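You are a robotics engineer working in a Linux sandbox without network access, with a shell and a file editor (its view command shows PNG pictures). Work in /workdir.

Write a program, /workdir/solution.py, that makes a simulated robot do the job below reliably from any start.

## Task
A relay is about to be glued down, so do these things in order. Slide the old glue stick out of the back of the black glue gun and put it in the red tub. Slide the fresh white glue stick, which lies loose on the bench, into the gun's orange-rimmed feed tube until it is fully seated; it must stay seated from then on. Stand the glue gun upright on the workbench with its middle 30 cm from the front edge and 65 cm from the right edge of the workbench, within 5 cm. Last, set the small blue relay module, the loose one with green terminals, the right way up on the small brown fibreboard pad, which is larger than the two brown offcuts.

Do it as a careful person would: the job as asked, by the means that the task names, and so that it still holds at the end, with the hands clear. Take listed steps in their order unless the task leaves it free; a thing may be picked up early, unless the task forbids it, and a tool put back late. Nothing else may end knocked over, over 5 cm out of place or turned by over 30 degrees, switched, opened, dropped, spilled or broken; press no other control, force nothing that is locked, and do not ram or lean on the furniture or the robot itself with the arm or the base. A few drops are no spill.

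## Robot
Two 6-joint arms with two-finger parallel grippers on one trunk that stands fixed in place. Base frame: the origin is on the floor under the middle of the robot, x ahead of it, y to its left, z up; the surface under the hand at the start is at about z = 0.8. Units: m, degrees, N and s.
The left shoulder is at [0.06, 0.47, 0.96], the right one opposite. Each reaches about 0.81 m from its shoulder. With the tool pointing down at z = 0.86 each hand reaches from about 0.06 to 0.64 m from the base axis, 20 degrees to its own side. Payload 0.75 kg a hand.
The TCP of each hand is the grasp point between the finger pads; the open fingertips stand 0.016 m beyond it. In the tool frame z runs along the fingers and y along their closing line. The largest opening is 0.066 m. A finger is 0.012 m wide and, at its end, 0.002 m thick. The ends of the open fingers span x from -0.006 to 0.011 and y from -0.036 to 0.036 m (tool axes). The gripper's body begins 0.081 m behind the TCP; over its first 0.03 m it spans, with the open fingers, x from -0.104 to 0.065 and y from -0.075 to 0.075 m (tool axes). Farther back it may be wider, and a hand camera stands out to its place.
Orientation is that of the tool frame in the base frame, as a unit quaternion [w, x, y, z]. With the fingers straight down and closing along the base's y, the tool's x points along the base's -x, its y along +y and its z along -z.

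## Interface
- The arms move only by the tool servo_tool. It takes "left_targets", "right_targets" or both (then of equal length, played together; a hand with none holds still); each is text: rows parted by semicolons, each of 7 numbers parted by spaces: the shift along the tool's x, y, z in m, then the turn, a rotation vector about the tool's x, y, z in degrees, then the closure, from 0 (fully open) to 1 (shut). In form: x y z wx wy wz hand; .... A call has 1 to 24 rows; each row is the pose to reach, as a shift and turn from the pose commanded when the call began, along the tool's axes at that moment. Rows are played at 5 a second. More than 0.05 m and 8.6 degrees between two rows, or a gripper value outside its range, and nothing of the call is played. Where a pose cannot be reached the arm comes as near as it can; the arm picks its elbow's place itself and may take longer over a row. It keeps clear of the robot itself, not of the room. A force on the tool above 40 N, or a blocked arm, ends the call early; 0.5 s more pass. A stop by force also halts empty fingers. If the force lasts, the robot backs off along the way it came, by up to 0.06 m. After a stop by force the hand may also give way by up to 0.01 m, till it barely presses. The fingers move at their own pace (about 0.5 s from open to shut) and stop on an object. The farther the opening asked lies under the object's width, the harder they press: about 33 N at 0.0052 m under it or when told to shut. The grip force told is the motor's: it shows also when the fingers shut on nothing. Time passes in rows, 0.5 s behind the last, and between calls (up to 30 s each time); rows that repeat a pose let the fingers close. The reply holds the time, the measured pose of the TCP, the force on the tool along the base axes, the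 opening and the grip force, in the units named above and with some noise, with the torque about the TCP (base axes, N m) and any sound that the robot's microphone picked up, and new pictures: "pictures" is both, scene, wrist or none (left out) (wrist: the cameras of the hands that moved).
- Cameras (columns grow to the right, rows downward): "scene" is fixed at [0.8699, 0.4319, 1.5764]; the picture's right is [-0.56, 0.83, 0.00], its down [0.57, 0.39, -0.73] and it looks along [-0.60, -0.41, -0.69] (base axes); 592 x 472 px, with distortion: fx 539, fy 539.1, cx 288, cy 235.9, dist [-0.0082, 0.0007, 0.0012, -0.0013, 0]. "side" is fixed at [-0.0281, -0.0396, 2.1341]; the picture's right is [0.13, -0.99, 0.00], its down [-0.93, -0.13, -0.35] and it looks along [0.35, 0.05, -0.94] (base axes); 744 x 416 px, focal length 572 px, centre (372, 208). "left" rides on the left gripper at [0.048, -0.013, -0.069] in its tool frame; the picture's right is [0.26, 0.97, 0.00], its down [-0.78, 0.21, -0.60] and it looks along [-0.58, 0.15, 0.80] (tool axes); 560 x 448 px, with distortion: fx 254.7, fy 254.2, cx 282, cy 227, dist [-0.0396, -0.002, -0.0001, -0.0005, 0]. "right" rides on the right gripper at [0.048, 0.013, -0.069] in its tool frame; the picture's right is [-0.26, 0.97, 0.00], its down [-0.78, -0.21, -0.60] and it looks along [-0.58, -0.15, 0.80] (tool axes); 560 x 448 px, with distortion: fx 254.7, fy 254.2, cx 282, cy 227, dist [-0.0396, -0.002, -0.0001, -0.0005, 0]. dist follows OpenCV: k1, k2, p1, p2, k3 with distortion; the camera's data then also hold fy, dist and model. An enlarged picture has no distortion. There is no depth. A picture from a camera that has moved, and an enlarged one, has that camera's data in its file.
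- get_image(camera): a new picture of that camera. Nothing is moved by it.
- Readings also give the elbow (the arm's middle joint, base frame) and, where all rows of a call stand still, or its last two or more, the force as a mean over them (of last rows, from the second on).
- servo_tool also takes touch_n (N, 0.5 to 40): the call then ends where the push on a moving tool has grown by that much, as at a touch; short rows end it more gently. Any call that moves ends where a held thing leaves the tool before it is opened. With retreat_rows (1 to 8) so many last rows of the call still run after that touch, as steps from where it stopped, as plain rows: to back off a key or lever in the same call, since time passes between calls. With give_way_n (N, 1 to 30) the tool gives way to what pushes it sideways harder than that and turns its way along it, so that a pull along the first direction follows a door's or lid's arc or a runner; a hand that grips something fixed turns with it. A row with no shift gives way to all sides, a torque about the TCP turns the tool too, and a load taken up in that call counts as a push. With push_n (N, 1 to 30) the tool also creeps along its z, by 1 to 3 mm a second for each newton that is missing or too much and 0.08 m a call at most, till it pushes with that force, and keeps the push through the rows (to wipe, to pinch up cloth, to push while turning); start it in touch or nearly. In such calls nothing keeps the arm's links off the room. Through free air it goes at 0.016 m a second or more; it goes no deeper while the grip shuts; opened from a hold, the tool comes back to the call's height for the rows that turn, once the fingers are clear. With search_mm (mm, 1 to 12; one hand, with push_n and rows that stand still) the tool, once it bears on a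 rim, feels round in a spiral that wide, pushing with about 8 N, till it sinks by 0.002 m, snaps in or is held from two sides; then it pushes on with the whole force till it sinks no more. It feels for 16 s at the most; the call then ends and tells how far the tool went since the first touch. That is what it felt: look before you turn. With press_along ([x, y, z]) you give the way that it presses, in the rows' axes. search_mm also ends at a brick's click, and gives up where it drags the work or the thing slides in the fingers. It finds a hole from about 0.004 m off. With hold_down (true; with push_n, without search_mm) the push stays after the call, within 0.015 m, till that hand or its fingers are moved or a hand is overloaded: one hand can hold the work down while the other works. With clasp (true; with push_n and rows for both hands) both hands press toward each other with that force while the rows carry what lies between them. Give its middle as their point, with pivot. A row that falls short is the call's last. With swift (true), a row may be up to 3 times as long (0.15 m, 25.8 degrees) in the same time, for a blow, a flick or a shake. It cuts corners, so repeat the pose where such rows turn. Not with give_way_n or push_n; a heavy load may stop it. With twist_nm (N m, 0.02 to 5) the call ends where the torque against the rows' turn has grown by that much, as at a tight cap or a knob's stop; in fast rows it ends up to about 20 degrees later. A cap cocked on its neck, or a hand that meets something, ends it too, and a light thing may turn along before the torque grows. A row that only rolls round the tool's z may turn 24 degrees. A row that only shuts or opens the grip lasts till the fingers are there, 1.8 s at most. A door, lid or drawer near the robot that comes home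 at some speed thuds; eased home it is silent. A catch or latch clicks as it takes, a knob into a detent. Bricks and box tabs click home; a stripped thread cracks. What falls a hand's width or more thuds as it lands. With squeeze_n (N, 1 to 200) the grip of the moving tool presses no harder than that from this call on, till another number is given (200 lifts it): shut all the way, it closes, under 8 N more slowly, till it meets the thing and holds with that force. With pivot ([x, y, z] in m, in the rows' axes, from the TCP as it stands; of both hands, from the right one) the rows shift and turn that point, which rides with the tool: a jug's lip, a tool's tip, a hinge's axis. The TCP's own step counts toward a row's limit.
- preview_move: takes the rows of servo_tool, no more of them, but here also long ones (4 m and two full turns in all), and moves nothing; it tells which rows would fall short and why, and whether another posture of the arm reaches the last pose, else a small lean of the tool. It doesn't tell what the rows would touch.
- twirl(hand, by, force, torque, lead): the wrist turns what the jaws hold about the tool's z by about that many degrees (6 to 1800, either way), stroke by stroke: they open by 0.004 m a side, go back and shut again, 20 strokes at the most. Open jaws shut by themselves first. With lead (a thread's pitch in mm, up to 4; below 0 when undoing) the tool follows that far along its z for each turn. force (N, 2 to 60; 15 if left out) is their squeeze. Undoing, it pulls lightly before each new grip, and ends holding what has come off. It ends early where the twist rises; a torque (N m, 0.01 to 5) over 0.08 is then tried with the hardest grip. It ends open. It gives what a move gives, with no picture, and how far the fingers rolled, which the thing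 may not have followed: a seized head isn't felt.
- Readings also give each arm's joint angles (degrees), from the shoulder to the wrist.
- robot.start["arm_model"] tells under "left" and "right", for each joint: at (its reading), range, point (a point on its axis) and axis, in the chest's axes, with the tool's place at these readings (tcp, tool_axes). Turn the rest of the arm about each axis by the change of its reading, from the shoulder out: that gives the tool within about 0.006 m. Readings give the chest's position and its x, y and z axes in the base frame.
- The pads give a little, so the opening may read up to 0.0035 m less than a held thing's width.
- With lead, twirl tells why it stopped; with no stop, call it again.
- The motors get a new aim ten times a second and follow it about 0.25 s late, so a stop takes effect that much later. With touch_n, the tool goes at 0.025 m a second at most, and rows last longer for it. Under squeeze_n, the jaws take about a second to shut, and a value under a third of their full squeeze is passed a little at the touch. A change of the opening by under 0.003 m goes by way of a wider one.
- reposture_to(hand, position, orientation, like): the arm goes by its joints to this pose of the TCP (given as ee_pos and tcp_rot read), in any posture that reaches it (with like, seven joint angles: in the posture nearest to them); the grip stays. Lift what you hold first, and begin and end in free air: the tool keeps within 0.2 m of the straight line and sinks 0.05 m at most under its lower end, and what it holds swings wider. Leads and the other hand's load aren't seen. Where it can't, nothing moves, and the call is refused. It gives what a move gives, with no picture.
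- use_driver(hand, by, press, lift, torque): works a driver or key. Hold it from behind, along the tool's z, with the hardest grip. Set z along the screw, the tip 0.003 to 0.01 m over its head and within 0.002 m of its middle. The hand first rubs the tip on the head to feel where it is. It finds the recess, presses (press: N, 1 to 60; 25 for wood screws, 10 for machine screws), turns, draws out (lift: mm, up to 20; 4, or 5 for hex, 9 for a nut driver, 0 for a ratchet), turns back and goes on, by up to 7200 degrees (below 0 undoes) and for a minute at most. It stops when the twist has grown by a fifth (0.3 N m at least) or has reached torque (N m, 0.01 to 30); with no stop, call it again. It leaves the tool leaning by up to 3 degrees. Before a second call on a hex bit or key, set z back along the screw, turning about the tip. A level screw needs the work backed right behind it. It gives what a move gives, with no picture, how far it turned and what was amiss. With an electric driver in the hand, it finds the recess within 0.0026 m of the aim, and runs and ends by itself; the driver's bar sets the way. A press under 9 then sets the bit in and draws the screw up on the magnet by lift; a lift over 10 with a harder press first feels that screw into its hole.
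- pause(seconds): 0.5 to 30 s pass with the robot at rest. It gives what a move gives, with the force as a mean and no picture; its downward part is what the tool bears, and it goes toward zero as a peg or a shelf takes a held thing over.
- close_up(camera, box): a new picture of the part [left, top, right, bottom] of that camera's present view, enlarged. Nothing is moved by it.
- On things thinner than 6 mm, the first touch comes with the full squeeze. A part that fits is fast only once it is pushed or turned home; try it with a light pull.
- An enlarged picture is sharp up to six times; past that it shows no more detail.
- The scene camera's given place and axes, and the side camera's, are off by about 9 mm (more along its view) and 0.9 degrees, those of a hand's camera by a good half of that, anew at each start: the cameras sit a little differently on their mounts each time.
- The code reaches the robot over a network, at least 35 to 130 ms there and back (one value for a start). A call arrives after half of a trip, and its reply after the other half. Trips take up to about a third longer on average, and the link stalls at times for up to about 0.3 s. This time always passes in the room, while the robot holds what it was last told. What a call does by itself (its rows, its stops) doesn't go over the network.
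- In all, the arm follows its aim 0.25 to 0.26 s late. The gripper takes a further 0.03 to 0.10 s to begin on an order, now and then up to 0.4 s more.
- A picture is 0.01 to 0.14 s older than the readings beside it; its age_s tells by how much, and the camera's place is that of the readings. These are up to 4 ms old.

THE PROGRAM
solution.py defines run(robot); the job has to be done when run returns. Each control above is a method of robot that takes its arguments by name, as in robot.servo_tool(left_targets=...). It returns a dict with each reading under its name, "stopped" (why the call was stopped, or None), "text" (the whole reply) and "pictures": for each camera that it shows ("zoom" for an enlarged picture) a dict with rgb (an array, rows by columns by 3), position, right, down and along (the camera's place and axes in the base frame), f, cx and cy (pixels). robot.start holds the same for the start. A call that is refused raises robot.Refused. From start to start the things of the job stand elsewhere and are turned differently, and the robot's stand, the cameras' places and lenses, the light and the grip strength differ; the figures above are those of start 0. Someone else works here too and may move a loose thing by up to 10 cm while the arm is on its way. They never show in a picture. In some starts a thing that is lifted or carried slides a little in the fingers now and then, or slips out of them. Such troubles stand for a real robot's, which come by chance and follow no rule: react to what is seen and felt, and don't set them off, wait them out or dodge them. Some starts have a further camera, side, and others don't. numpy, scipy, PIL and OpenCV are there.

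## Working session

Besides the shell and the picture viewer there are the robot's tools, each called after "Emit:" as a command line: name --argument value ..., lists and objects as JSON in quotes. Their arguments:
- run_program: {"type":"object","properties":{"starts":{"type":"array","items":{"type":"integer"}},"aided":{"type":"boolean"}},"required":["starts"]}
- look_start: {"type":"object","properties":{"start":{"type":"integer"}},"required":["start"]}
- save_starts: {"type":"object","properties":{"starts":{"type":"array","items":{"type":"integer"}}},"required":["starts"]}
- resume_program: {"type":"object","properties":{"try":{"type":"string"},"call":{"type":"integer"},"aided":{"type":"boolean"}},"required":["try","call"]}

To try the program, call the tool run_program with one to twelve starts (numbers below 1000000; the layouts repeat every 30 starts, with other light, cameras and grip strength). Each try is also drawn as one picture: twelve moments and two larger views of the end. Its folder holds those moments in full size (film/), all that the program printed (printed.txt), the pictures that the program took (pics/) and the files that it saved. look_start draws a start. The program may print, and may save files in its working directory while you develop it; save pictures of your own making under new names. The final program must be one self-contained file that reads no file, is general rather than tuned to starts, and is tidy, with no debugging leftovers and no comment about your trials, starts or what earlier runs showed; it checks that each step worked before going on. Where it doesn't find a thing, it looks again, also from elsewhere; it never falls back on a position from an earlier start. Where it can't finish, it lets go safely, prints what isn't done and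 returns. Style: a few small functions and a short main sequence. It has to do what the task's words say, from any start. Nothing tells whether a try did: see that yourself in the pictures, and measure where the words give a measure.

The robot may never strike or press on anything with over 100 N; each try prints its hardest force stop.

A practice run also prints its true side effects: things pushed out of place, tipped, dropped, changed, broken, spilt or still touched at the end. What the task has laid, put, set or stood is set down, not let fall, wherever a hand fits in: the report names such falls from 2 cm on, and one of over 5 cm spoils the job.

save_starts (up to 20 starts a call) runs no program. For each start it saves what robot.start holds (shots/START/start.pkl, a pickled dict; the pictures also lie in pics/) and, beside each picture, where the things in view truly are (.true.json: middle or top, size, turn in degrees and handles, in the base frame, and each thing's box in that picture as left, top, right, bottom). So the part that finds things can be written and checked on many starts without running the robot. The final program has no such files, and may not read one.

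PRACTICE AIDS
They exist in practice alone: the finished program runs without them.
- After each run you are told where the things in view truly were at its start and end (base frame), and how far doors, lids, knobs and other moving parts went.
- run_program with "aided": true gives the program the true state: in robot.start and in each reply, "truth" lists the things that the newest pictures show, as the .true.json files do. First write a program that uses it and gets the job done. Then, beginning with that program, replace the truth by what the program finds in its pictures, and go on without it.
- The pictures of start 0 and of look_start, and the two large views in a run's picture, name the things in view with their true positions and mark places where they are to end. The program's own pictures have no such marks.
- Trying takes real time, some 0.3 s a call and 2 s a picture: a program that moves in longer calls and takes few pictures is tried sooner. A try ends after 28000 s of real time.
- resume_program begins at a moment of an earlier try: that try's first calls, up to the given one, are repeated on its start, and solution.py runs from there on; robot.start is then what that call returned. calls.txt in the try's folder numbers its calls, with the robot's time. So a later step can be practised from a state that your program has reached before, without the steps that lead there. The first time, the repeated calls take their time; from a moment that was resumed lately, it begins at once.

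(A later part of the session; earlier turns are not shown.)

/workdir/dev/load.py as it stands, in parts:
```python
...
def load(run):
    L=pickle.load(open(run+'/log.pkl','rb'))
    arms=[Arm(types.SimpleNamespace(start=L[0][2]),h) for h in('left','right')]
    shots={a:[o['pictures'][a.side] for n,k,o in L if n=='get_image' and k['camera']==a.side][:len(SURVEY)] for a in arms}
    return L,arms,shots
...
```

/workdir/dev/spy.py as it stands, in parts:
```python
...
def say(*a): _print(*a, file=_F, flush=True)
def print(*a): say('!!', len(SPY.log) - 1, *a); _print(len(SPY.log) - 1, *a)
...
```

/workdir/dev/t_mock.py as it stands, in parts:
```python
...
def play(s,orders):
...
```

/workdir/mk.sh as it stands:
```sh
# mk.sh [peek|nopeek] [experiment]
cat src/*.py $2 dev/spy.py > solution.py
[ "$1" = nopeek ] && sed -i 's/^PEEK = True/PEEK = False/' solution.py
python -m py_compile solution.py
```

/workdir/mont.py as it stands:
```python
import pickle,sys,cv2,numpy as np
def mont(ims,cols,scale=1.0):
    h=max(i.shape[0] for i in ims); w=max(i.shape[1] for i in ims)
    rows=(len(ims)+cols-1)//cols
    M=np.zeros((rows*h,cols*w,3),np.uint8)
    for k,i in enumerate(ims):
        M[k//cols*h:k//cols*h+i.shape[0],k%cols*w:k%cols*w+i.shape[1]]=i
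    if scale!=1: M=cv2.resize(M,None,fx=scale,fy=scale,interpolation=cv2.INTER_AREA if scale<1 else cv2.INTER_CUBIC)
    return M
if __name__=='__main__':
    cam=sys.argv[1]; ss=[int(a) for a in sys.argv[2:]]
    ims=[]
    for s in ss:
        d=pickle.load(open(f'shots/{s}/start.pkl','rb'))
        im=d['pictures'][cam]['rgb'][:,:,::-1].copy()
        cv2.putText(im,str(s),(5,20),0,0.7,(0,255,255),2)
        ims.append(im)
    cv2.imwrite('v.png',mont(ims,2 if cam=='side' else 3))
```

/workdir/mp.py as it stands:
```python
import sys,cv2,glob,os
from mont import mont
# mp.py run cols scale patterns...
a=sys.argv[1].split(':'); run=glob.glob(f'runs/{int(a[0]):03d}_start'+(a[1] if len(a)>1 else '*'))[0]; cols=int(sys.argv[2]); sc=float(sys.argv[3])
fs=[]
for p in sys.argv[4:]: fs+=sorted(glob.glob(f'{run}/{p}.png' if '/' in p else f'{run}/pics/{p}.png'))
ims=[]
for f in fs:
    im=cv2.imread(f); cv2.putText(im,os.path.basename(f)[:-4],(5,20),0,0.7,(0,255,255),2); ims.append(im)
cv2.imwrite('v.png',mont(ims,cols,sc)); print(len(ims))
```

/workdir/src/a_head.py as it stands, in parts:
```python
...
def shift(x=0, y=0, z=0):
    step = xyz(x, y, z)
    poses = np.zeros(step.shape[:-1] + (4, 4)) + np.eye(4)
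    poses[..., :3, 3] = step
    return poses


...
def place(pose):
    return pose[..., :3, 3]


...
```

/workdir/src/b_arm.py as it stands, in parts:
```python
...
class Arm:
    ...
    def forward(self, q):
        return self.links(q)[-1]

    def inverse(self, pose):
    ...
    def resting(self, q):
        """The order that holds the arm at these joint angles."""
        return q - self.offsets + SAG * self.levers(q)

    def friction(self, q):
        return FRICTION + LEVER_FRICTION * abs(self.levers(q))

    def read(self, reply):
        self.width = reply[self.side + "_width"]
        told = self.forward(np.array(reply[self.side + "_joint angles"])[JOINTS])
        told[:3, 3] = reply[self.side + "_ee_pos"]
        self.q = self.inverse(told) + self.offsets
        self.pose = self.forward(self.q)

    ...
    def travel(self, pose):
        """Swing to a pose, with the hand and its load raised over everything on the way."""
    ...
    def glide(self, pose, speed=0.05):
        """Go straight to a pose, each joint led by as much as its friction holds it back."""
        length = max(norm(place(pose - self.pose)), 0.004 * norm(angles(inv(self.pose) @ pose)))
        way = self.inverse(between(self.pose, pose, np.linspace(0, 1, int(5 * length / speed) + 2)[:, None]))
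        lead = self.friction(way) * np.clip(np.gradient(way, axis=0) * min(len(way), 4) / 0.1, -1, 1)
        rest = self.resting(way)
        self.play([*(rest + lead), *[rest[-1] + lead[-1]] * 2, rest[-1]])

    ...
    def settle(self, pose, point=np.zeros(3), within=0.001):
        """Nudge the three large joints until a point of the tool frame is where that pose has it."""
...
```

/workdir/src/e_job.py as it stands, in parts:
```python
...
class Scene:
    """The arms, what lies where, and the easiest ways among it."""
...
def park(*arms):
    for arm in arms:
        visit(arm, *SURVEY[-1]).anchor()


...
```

```bash
cd /workdir && for s in 2 4 5; do grep -E "tip fix|entered|step|rim glue|slid" runs/015_start$s/say.txt | awk '/tip fix/{c++} c>=1&&n++<15' | cut -c1-120; echo; done; ls runs/015_start1/pics/*.png | xargs -n1 basename | sed -n '22,32p' | tr '\n' ' '; python mp.py 15:1 4 0.7 '07[5-9]*' '08*' '09*' '10*' 'film/11*'
```

```text
tip fix [ 1.2 -1.5  2.7] [-0.   0.5 -0.5]
   step -0.005 [-5.1 -0.1  0.1]
   step -0.003 [-2.7 -0.  -0.2]
   step -0.001 [ 0.6  0.5 -2.1]
   step 0.001 [-0.7  0.1  0.6]
   entered [ 0.5 -0.2 -1. ]
[213] rim glue gun 0.00 at [445.   -7.  797.9] 164.9 err [-1.  3. -1.] 2.9 tilt 1
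tip fix [ 0.5 -0.7 -0.4] [ 0.   0.5 -0.5]
   step -0.005 [-6.  -0.4  0.2]
   step -0.003 [-2.2 -0.3 -1.2]
   step -0.001 [-2.2  0.2  0.3]
   step 0.001 [ 1.3 -0.2 -0.1]
   entered [ 7.8 -0.4  0.6]
[244] slid glue gun 0.00 at [445.   -7.  797.9] 164.9 err [-1.  3. -1.] 2.9 tilt 1
[258] rim glue gun 0.00 at [444.6  -6.8 797.4] 162.9 err [-1.4  3.2 -1.5] 0.9 tilt 1

tip fix [-1.2  2.2 -1.6] [-0.   0.4  0.1]
   step -0.005 [-6.   0.3 -0.5]
   step -0.003 [-3.5 -0.3  0.4]
   step -0.001 [-2.   0.   0.6]
   step 0.001 [ 1.5  0.2 -1.6]
   entered [ 1.6 -1.4  0.1]
[297] rim glue gun 0.00 at [405.7  19.9 798.9] 159.5 err [-0.3 -2.1 -0. ] -3.5 tilt 1
tip fix [-1.   1.  -0.6] [ 0.  0. -0.]
   step -0.005 [-7.5 -0.4  0. ]
   step -0.003 [-4.2 -0.1  1.7]
   step -0.001 [-0.8 -0.1  1.1]
   step 0.001 [0.5 0.2 0.8]
   entered [ 7.4 -0.1  0.4]
[333] slid glue gun 0.00 at [405.7  19.9 798.9] 159.5 err [-0.3 -3.1 -0. ] -2.5 tilt 1
!! 348 While trying to slide the fresh stick into the feed tube until it is seated: the feed tube's rim is not in sight

tip fix [-0.   0.8  0.6] [0.  0.7 0.2]
   step -0.005 [-4.3  0.5  0. ]
   step -0.003 [-4.4  0.2  0.3]
   step -0.001 [-2.1  0.2 -0.5]
   step 0.001 [-2.2  0.2  1.5]
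   entered [-1.5  0.9  2.9]
[212] rim glue gun 0.00 at [430.6  26.6 796.8] 160.9 err [ 4.6  0.6 -2.1] -2.1 tilt 1
tip fix [0.5 0.1 0.2] [-0.   0.3  0.3]
   step -0.005 [-4.   0.9  0. ]
   step -0.003 [-2.9  0.   0.4]
   step -0.001 [ 0.4 -0.3  0.2]
   step 0.001 [2.3 0.1 0. ]
   entered [ 9.1  0.5 -0.5]
[247] slid glue gun 0.00 at [430.6  26.6 796.8] 160.9 err [ 4.6  1.6 -2.1] -2.1 tilt 1
[261] rim glue gun 0.00 at [431.7  25.  798.9] 161.5 err [ 5.7 -1.  -0. ] -1.5 tilt 1

055_zoom.png 065_zoom.png 075_left.png 080_zoom.png 087_zoom.png 096_left.png 099_left.png 103_zoom.png 105_zoom.png 110_right.png 125_left.png 8
```

View /workdir/v.png

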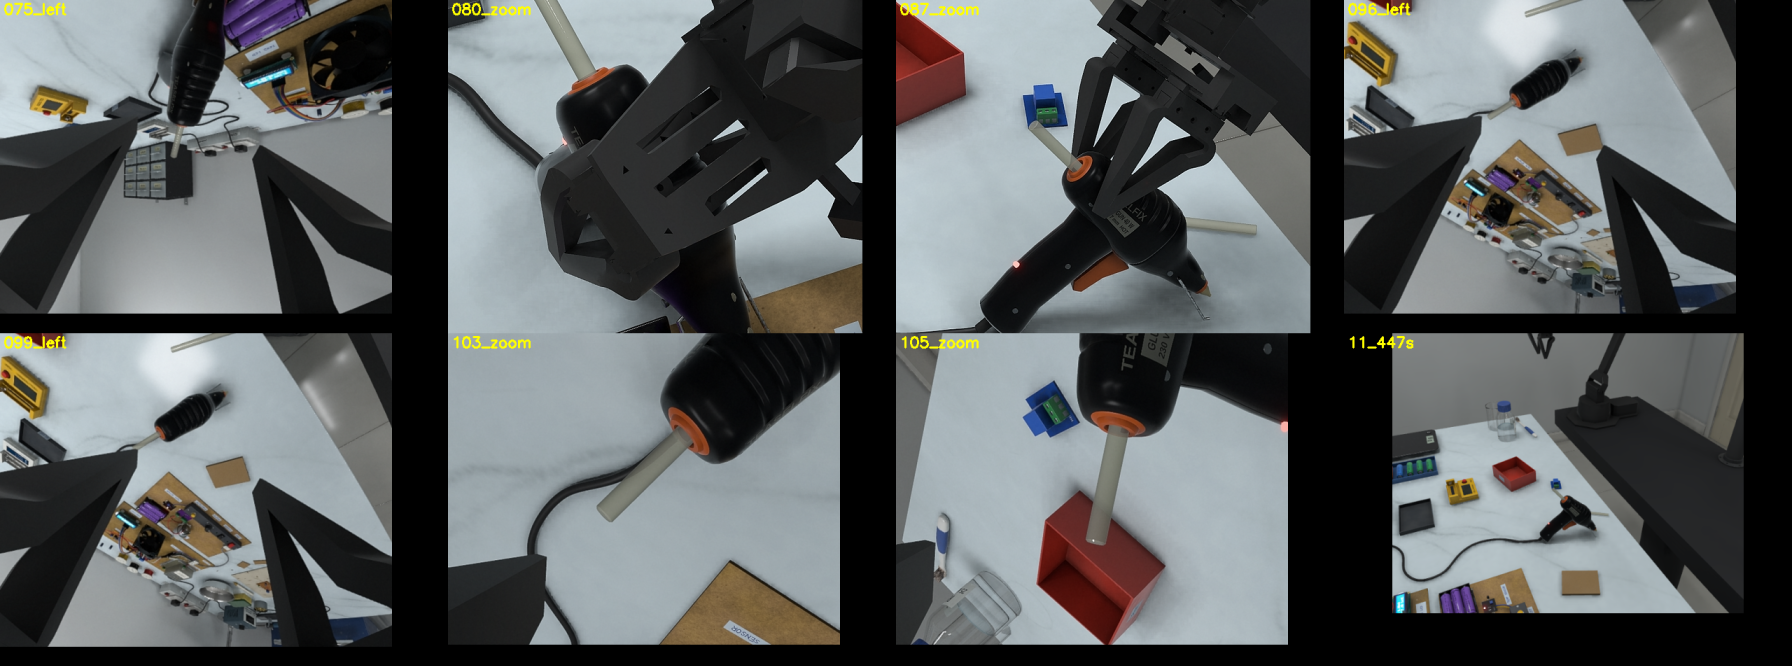

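```bash
cd /workdir && python - <<'E'
import cv2,pickle,numpy as np
from mont import mont
r='runs/015_start1/'
def c(f,x,y,h): return cv2.resize(cv2.imread(r+f)[max(y-h,0):y+h,max(x-h,0):x+h],(420,420),interpolation=cv2.INTER_CUBIC)
im=cv2.imread(r+'film.png'); print(im.shape)
cv2.imwrite('v.png',mont([c('pics/096_left.png',310,105,60),c('pics/099_left.png',300,95,60),cv2.imread(r+'pics/110_right.png')[:420,70:490],c('film/11_447s.png',260,255,60)],4,1))
L=pickle.load(open(r+'log.pkl','rb'))
for i in list(range(63,80))+[100,239]:
    n,k,o=L[i]; t=[t for t in o.get('truth',[]) if t['name']=='glue gun']
    print(i,n,o.get('left_width'),t and {k:v for k,v in t[0].items() if k in('centre','yaw','tilt')})
print(t)
E
```

```text
(1000, 1280, 3)
63 servo_tool 0.0659 {'centre': [0.669, 0.101, 0.86], 'yaw': 113.0, 'tilt': 0}
64 servo_tool 0.0659 {'centre': [0.669, 0.101, 0.86], 'yaw': 113.0, 'tilt': 0}
65 close_up None {'centre': [0.669, 0.101, 0.86], 'yaw': 113.0, 'tilt': 0}
66 servo_tool 0.0403 {'centre': [0.671, 0.101, 0.86], 'yaw': 116.0, 'tilt': 1}
67 servo_tool 0.0403 {'centre': [0.671, 0.101, 0.887], 'yaw': 116.0, 'tilt': 1}
68 servo_tool 0.035 {'centre': [0.408, 0.07, 0.859], 'yaw': 167.0, 'tilt': 9}
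69 servo_tool 0.0348 {'centre': [0.408, 0.07, 0.859], 'yaw': 167.0, 'tilt': 9}
70 close_up None {'centre': [0.408, 0.07, 0.859], 'yaw': 167.0, 'tilt': 9}
71 servo_tool 0.0348 {'centre': [0.408, 0.07, 0.859], 'yaw': 167.0, 'tilt': 9}
72 servo_tool 0.0428 {'centre': [0.408, 0.07, 0.859], 'yaw': 167.0, 'tilt': 9}
73 servo_tool 0.0657 {'centre': [0.408, 0.07, 0.859], 'yaw': 167.0, 'tilt': 9}
74 servo_tool 0.0657 {'centre': [0.408, 0.07, 0.859], 'yaw': 167.0, 'tilt': 9}
75 servo_tool 0.0657 {'centre': [0.408, 0.07, 0.859], 'yaw': 167.0, 'tilt': 9}
76 reposture_to 0.0657 {'centre': [0.408, 0.07, 0.859], 'yaw': 167.0, 'tilt': 9}
77 servo_tool 0.0657 {'centre': [0.408, 0.07, 0.859], 'yaw': 167.0, 'tilt': 9}
78 get_image None {'centre': [0.408, 0.07, 0.859], 'yaw': 167.0, 'tilt': 9}
79 reposture_to 0.0657 {'centre': [0.408, 0.07, 0.859], 'yaw': 167.0, 'tilt': 9}
100 reposture_to 0.0657 {'centre': [0.408, 0.07, 0.859], 'yaw': 167.0, 'tilt': 9}
239 reposture_to 0.0657 {'centre': [0.408, 0.07, 0.859], 'yaw': 167.0, 'tilt': 9}
[{'name': 'glue gun', 'centre': [0.408, 0.07, 0.859], 'size': [0.146, 0.043, 0.119], 'yaw': 167.0, 'tilt': 9, 'foot_top_z': [0.796, 0.923], 'handles': [[0.442, 0.065, 0.842]]}]
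```

View /workdir/v.png

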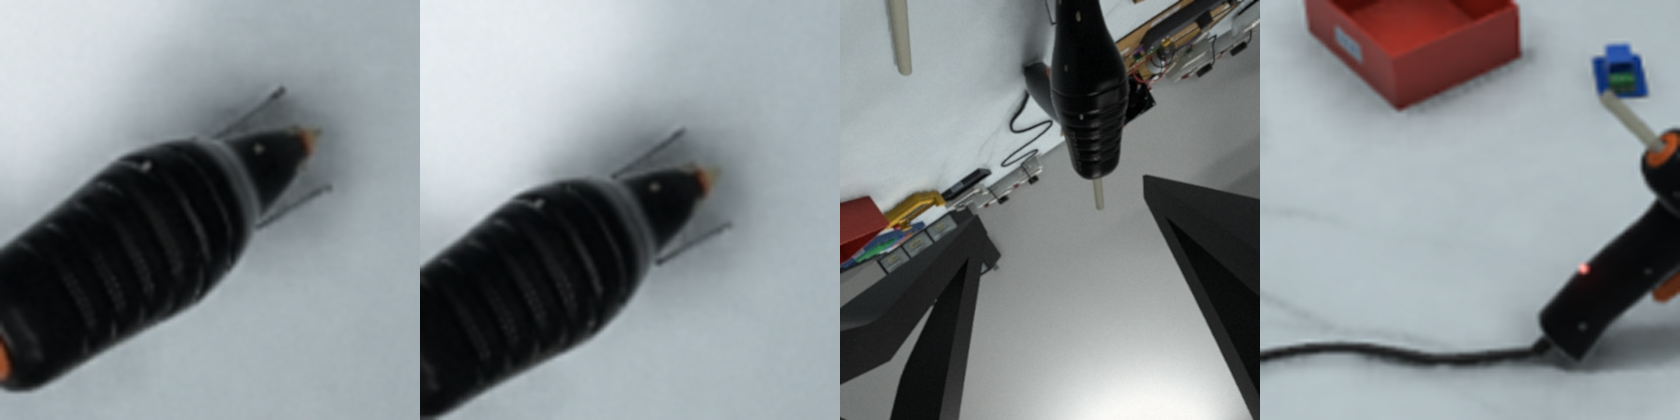

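```bash
cd /workdir && python - <<'E'
import pickle,numpy as np
np.set_printoptions(suppress=True,linewidth=200,precision=2)
L=pickle.load(open('runs/015_start4/settle.pkl','rb')); print(len(L))
for l in L[-26:]: print(l[0][0],l[1],'want',l[2],'boost',l[4],'got',l[5],round(l[6]*1000,1))
L=pickle.load(open('runs/015_start4/log.pkl','rb'))
for i in list(range(156,164))+list(range(303,309)):
    n,k,o=L[i]
    if 'left_joint angles' in o:
        rows=np.array([[float(v) for v in r.split()] for r in k['left_targets'].split(';')]) if 'left_targets' in k else np.zeros((1,7))
        print(i,n,len(rows),np.array(o['left_joint angles']),np.array(o['left_ee_pos'])*1000,np.array(o['left_wrist_force']),'| first',rows[0,:3]*1000,rows[0,3:6])
E
```

```text
70
l 1 want [-0.02  0.08  0.1 ] boost [-0.04  0.25 -0.  ] got [-0.18  0.04  0.21 -0.3   0.34  0.19] 1.5
l 2 want [ 0.07  0.2  -0.35] boost [ 0.21  0.38 -0.25] got [-0.06  0.19 -0.34 -0.37 -0.01  0.31] 1.4
l 3 want [ 0.12  0.06 -0.18] boost [ 0.46  0.41 -0.26] got [ 0.02  0.15 -0.32  0.04 -0.01 -0.14] 1.3
l 4 want [ 0.11 -0.12  0.18] boost [ 0.67  0.16 -0.06] got [ 0.12 -0.07  0.05  0.01 -0.13  0.11] 1.5
l 5 want [ 0.01 -0.08  0.16] boost [0.64 0.05 0.13] got [ 0.06 -0.03  0.13  0.71 -0.17 -0.47] 0.7
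l 6 want [-0.   -0.18  0.4 ] boost [ 0.64 -0.11  0.16] got [ 0.02 -0.5   0.63 -0.26 -0.1   0.16] 1.8
l 7 want [ 0.    0.3  -0.32] boost [0.64 0.14 0.02] got [-0.02  0.06 -0.34 -0.36  0.04  0.34] 1.6
l 0 want [0.03 0.33 0.06] boost [0. 0. 0.] got [ 0.    0.01  0.01 -0.08  0.    0.28] 3.6
l 1 want [ 0.    0.37 -0.02] boost [0.23 0.25 0.2 ] got [-0.01  0.09 -0.07  0.    0.01 -0.32] 3.5
l 2 want [0.04 0.23 0.09] boost [0.23 0.43 0.45] got [-0.09  0.17  0.21  0.09  0.08  0.12] 2.9
l 3 want [ 0.09  0.12 -0.12] boost [0.48 0.5  0.2 ] got [ 0.04  0.19 -0.    0.32  0.08 -0.48] 1.0
l 4 want [ 0.06 -0.11  0.04] boost [ 0.62  0.36 -0.04] got [ 0.15 -0.05 -0.01  0.01 -0.1  -0.03] 1.0
l 5 want [-0.06 -0.1   0.08] boost [0.37 0.22 0.21] got [-0.13 -0.01  0.11  0.12  0.1  -0.42] 0.8
l 6 want [ 0.08 -0.11  0.05] boost [0.62 0.01 0.13] got [ 0.1  -0.04  0.15 -0.08 -0.13  0.22] 1.2
l 7 want [-0.   -0.09 -0.12] boost [ 0.56 -0.14 -0.12] got [-0.01 -0.24  0.05 -0.04  0.08  0.12] 1.7
l 0 want [0.01 0.22 0.  ] boost [0. 0. 0.] got [-0.05 -0.04 -0.01 -0.39  0.01  0.49] 2.2
l 1 want [ 0.03  0.34 -0.19] boost [0.25 0.25 0.  ] got [ 0.02  0.03 -0.14 -0.23 -0.01  0.18] 2.2
l 2 want [ 0.01  0.33 -0.16] boost [ 0.35  0.48 -0.07] got [-0.09  0.46 -0.31  0.02  0.05  0.12] 2.3
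l 3 want [ 0.08 -0.09  0.13] boost [0.35 0.38 0.16] got [-0.01 -0.03  0.04 -0.02  0.05 -0.13] 1.1
l 4 want [ 0.09 -0.06  0.09] boost [0.6  0.21 0.35] got [ 0.24 -0.01  0.14  0.88 -0.15 -0.63] 1.1
l 5 want [-0.1 -0.2  0.4] boost [0.35 0.01 0.2 ] got [-0.05 -0.12  0.21 -0.38 -0.    0.16] 1.8
l 6 want [-0.04 -0.06  0.02] boost [ 0.23 -0.09  0.32] got [-0.1  -0.07  0.07  0.02 -0.04 -0.08] 0.6
l 7 want [ 0.07 -0.02 -0.02] boost [ 0.48 -0.09  0.07] got [ 0.07 -0.1  -0.06 -0.18  0.    0.39] 0.8
l 0 want [ 0.02  0.23 -0.08] boost [0. 0. 0.] got [ 0.02  0.02 -0.02 -0.02  0.05  0.18] 1.8
l 1 want [-0.01  0.23 -0.07] boost [ 0.    0.22 -0.18] got [ 0.08 -0.03  0.03  0.42 -0.3  -0.14] 1.8
l 2 want [0.03 0.12 0.08] boost [ 0.    0.47 -0.43] got [-0.01  0.1  -0.09 -0.4  -0.19  0.29] 1.8
157 servo_tool 4 [ 51.    7.5   0.  106.4  -7.5  70.8 117.4] [303.9 208.2 930.6] [ 2.  -1.5  3.8] | first [ 0. -0.  0.] [-0. -0. -0.]
158 servo_tool 15 [ 43.3  16.2   0.  114.2  -9.6  54.2 113.3] [336.9 246.3 839.9] [-2.6  3.4 -2.4] | first [-2.63  1.36  1.52] [-0.33 -0.37 -0.03]
159 servo_tool 10 [ 42.8  19.    0.  115.4 -10.4  50.1 113.8] [339.2 249.4 817.1] [-5.3  3.9 13.3] | first [-1.83  4.75  7.35] [-1.23 -0.4   0.05]
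161 servo_tool 4 [ 42.9  18.9   0.  115.4 -10.6  49.8 113.8] [339.7 248.8 817.3] [ 3.3 -2.4  0. ] | first [-0. -0.  0.] [0. 0. 0.]
162 reposture_to 1 [ 42.8  18.9   0.  115.4 -10.5  49.8 113.8] [339.7 248.7 817.3] [ 2.4 -3.3 -1.2] | first [0. 0. 0.] [0. 0. 0.]
163 reposture_to 1 [ 42.8  18.9   0.  115.4 -10.5  49.8 113.8] [339.6 248.7 817.3] [ 1.6 -2.1 -0.2] | first [0. 0. 0.] [0. 0. 0.]
303 servo_tool 5 [ 34.   31.7   0.   92.7 112.1  49.4 -94.7] [474.9  20.2 987.9] [-1.5  2.4 -4.4] | first [-4.69 -4.58 -2.57] [ 0.12 -0.33  0.34]
304 servo_tool 5 [ 34.   31.5   0.   92.7 111.5  49.3 -94. ] [474.   20.4 988.4] [ 2.8 -1.8 -3. ] | first [-6.67 -5.79 -3.28] [ 0.16 -0.49  0.49]
305 servo_tool 5 [ 33.8  31.5   0.   92.6 111.3  49.4 -93.7] [475.3  21.6 988.9] [ 0.6  0.6 -5.1] | first [1.6  5.09 0.94] [-0.24  0.04 -0.18]
306 servo_tool 5 [ 33.9  31.5   0.   92.1 111.5  49.3 -94. ] [476.5  20.2 992.5] [ 0.5  0.4 -1.8] | first [5.44 5.65 2.4 ] [-0.2   0.37 -0.42]
307 servo_tool 5 [ 34.   31.5   0.   92.5 111.7  49.3 -94. ] [474.6  20.2 990. ] [ 4.6 -3.3 -2.4] | first [12.18  5.09  1.19] [-0.36  1.02 -1.02]
308 servo_tool 5 [ 33.9  31.5   0.   92.8 111.5  49.6 -93.9] [474.   21.6 988.3] [ 2.7 -1.8 -3.1] | first [12.26  8.97  0.73] [-0.61  0.95 -1.14]
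```

```bash
cd /workdir && cat > dev/x_ring.py <<'E'
def run(robot):
    scene = Scene(robot); arm = scene.arms[0]
    park(*scene.arms)
    q0 = np.array([34, 31.5, 92.7, 111.5, 49.3, -94.])
    arm.travel(arm.forward(q0)); np.set_printoptions(precision=2)
    def show(w):
        out = [arm.q - q0]
        for t in (0.5, 0.6, 0.7):
            arm.read(robot.pause(seconds=t)); out.append(arm.q - q0)
        say(w, *[o[[0,1,2,3,4]] for o in out])
    show('start')
    for shape in ([1, 1, 1, 1, 0], [.35, .7, 1, 1, 1, .6, .3, 0]):
        for way in ([1, 1, 1], [-1, -1, -1], [1, -1, 1], [-1, 1, -1], [1,0,0], [-1,0,0]):
            way = np.r_[way, 0, 0, 0]
            rest = np.r_[arm.resting(arm.q)[:3], arm.order[3:]] + 0.1 * way
            arm.play([rest + s * 1.1 * way * arm.friction(arm.q) for s in shape]); show(way[:3])
    for rep in range(3):
        a = arm.forward(q0); d = np.array([-0.6, 0.15, -0.79])
        arm.glide(shift(*-0.02 * d) @ a, 0.02)
        for s in (0, 0.004, 0.008, 0.012):
            arm.glide(shift(*s * d) @ a, 0.01); e = place(arm.pose - a) - s * d
            arm.read(robot.pause(seconds=1)); say('glide', s, e * 1000, (place(arm.pose - a) - s * d) * 1000, arm.q - arm.inverse(shift(*s * d) @ a))
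E
sh mk.sh peek dev/x_ring.py
```

```text
(no output)
```

Emit:
run_program --starts '[4]' --aided true

```text
start 4: the program ran to its end; ended at 140 s after 83 calls; force stops 0; side effects: none; picture: runs/016_start4/film.png
truly, at the start (base frame, m): hot glue stick middle [0.621, 0.096, 0.904], turned 113.0 degrees; spent cell tub middle [0.361, -0.151, 0.82], turned -176.0 degrees; hot glue stick middle [0.46, 0.026, 0.804], turned -44.0 degrees; glue gun feed tube top [0.608, 0.125, 0.866], turned -96.0 degrees; glue gun middle [0.619, 0.101, 0.86], turned 113.0 degrees; workbench middle [0.67, 0.21, 0.4], turned -90.0 degrees; relay module middle [0.297, 0.076, 0.808], turned 143.0 degrees; fibreboard mounting pad middle [0.416, 0.149, 0.803], turned -150.0 degrees; fan test button middle [0.538, 0.248, 0.825], slid to -0.0 (shut 0.0, open 0.002); test button middle [0.566, -0.239, 0.823], slid to -0.0 (shut 0.0, open 0.002); speed dial middle [0.538, 0.305, 0.829], turned to 0.0 degrees (shut 0.0, open 240.0); cell tester middle [0.579, -0.21, 0.815], turned -90.0 degrees; glue gun trigger middle [0.618, 0.102, 0.839], turned to -0.0 degrees (shut 0.0, open 16.0); red motor wire middle [0.607, 0.243, 0.838]; charge switch middle [0.538, 0.355, 0.824], turned to -12.0 degrees (shut -12.0, open 12.0); lithium cell with the torn sleeve middle [0.626, 0.176, 0.814], turned 92.0 degrees
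truly, at the end (base frame, m): hot glue stick middle [0.621, 0.096, 0.904], turned 113.0 degrees; spent cell tub middle [0.361, -0.151, 0.82], turned -176.0 degrees; hot glue stick middle [0.46, 0.026, 0.804], turned -44.0 degrees; glue gun feed tube top [0.608, 0.125, 0.866], turned -96.0 degrees; glue gun middle [0.619, 0.101, 0.86], turned 113.0 degrees; workbench middle [0.67, 0.21, 0.4], turned -90.0 degrees; relay module middle [0.297, 0.076, 0.808], turned 143.0 degrees; fibreboard mounting pad middle [0.416, 0.149, 0.803], turned -150.0 degrees; cap middle [0.365, -0.5, 0.929], turned -90.0 degrees; glue gun trigger middle [0.618, 0.102, 0.839], turned to -0.0 degrees (shut 0.0, open 16.0); lithium cell with the torn sleeve middle [0.626, 0.176, 0.814], turned 92.0 degrees; fan test button middle [0.538, 0.248, 0.825], slid to -0.0 (shut 0.0, open 0.002); bottle of rinse water middle [0.365, -0.5, 0.868], turned -90.0 degrees; purple lithium cell middle [0.646, 0.172, 0.814], turned -88.0 degrees; cell tester middle [0.579, -0.21, 0.815], turned -90.0 degrees; red motor wire middle [0.607, 0.243, 0.838]
truly, parts that move: fan test button slides from 0 (shut) to 2 (open) mm: -0 at the start, -0 to -0 on the way, -0 at the end; test button slides from 0 (shut) to 2 (open) mm: -0 at the start, -0 to -0 on the way, -0 at the end; speed dial turns from 0 (shut) to 240 (open) degrees: 0 at the start, 0 to 0 on the way, 0 at the end; glue gun trigger turns from 0 (shut) to 16 (open) degrees: -0 at the start, -0 to -0 on the way, -0 at the end; charge switch turns from -12 (shut) to 12 (open) degrees: -12 at the start, -12 to -12 on the way, -12 at the end; load switch turns from -12 (shut) to 12 (open) degrees: -12 at the start, -12 to -12 on the way, -12 at the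 end
```

```bash
cd /workdir && cat runs/016_start4/say.txt
```

```text
start [-0.02 -1.49  0.6   0.17  0.15] [-0.02 -1.46  0.52  0.05  0.1 ] [-0.01 -1.42  0.48  0.14  0.13] [-0.   -1.41  0.44  0.12  0.11]
[1 1 1] [ 0.12 -1.33  0.88  0.5   0.14] [ 0.13 -1.35  0.85  0.47  0.12] [ 0.16 -1.38  0.87  0.56  0.03] [ 0.2  -1.39  0.88  0.59  0.  ]
[-1 -1 -1] [ 0.12 -2.02  0.75 -0.32  0.04] [ 0.1  -2.02  0.74 -0.35  0.05] [ 0.09 -2.03  0.75 -0.35  0.06] [ 0.08 -2.03  0.72 -0.38  0.06]
[ 1 -1  1] [ 0.17 -2.67  0.94 -0.15  0.01] [ 0.16 -2.66  0.93 -0.07  0.06] [ 0.16 -2.67  0.92 -0.09  0.05] [ 0.15 -2.66  0.9  -0.11  0.05]
[-1  1 -1] [ 0.16 -2.62  0.71 -0.24 -0.07] [ 0.16 -2.63  0.72 -0.16 -0.03] [ 0.13 -2.59  0.57 -0.27 -0.05] [ 0.14 -2.59  0.52 -0.31 -0.08]
[1 0 0] [ 0.44 -2.69  0.66  0.28 -0.2 ] [ 0.41 -2.71  0.63  0.12 -0.2 ] [ 0.41 -2.73  0.59  0.07 -0.22] [ 0.4  -2.72  0.51  0.01 -0.24]
[-1  0  0] [ 0.26 -2.75  0.58 -0.11 -0.15] [ 0.26 -2.77  0.57 -0.13 -0.16] [ 0.26 -2.79  0.59 -0.13 -0.17] [ 0.26 -2.81  0.58 -0.15 -0.18]
[1 1 1] [ 0.34 -2.61  0.73 -0.11  0.02] [ 0.34 -2.6   0.7  -0.04  0.05] [ 0.37 -2.68  0.73 -0.07 -0.09] [ 0.37 -2.69  0.74  0.01 -0.06]
[-1 -1 -1] [ 0.21 -2.96  0.27 -0.19 -0.  ] [ 0.21 -2.97  0.27 -0.2  -0.01] [ 0.2  -2.98  0.23 -0.24 -0.02] [ 0.19 -2.95  0.23 -0.15  0.03]
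[ 1 -1  1] [ 0.24 -3.2   0.28  0.14  0.04] [ 0.25 -3.23  0.3   0.14  0.03] [ 0.25 -3.23  0.3   0.14  0.03] [ 0.25 -3.25  0.29  0.11  0.02]
[-1  1 -1] [ 0.04 -3.14 -0.16 -0.43  0.01] [ 0.03 -3.15 -0.14 -0.43  0.02] [ 0.04 -3.18 -0.13 -0.43  0.01] [ 0.04 -3.19 -0.13 -0.44  0.  ]
[1 0 0] [ 0.16 -3.18 -0.1  -0.14  0.08] [ 0.17 -3.2  -0.13 -0.17  0.05] [ 0.13 -3.22 -0.16 -0.24  0.06] [ 0.12 -3.22 -0.18 -0.17  0.1 ]
[-1  0  0] [ 0.02 -3.26 -0.23  0.26  0.03] [ 0.01 -3.28 -0.19  0.27  0.04] [ 0.   -3.27 -0.15  0.38  0.1 ] [ 0.04 -3.32 -0.09  0.5   0.01]
glide 0 [ 0.11 -0.06  2.3 ] [0.11 0.04 2.6 ] [ 0.03 -0.29  0.04  0.1  -0.17 -0.01]
glide 0.004 [0.31 0.04 1.16] [0.41 0.14 1.26] [-0.04 -0.07 -0.07 -0.01  0.03 -0.13]
glide 0.008 [0.51 0.14 1.52] [0.51 0.24 1.72] [-0.1  -0.06 -0.2  -0.29  0.14  0.23]
glide 0.012 [-0.79 -0.56  0.78] [-0.69 -0.66  1.08] [ 0.07 -0.05 -0.05 -0.01  0.11  0.11]
glide 0 [ 0.41 -0.26  3.2 ] [ 0.61 -0.26  3.5 ] [-0.   -0.25 -0.23 -0.16 -0.13  0.09]
glide 0.004 [ 0.41 -0.16  1.26] [ 0.31 -0.16  1.36] [ 0.01 -0.1  -0.09 -0.02 -0.09 -0.03]
glide 0.008 [ 0.21  0.14 -0.48] [ 0.11  0.14 -0.18] [ 0.03 -0.06  0.1   0.12 -0.16 -0.03]
glide 0.012 [-0.49 -0.06  0.38] [-0.39 -0.06  0.78] [ 0.01 -0.1   0.02 -0.08  0.02  0.04]
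glide 0 [0.01 0.34 3.  ] [0.01 0.34 3.1 ] [-0.09 -0.23 -0.11 -0.22  0.19  0.26]
glide 0.004 [0.11 0.74 0.46] [0.11 0.74 0.66] [-0.08 -0.1   0.12  0.09  0.11 -0.04]
glide 0.008 [0.81 0.14 1.52] [0.81 0.14 1.62] [ 0.   -0.11  0.03  0.45 -0.07 -0.14]
glide 0.012 [0.61 0.14 0.78] [0.71 0.14 1.08] [-0.02 -0.05 -0.02  0.24 -0.03 -0.01]
```

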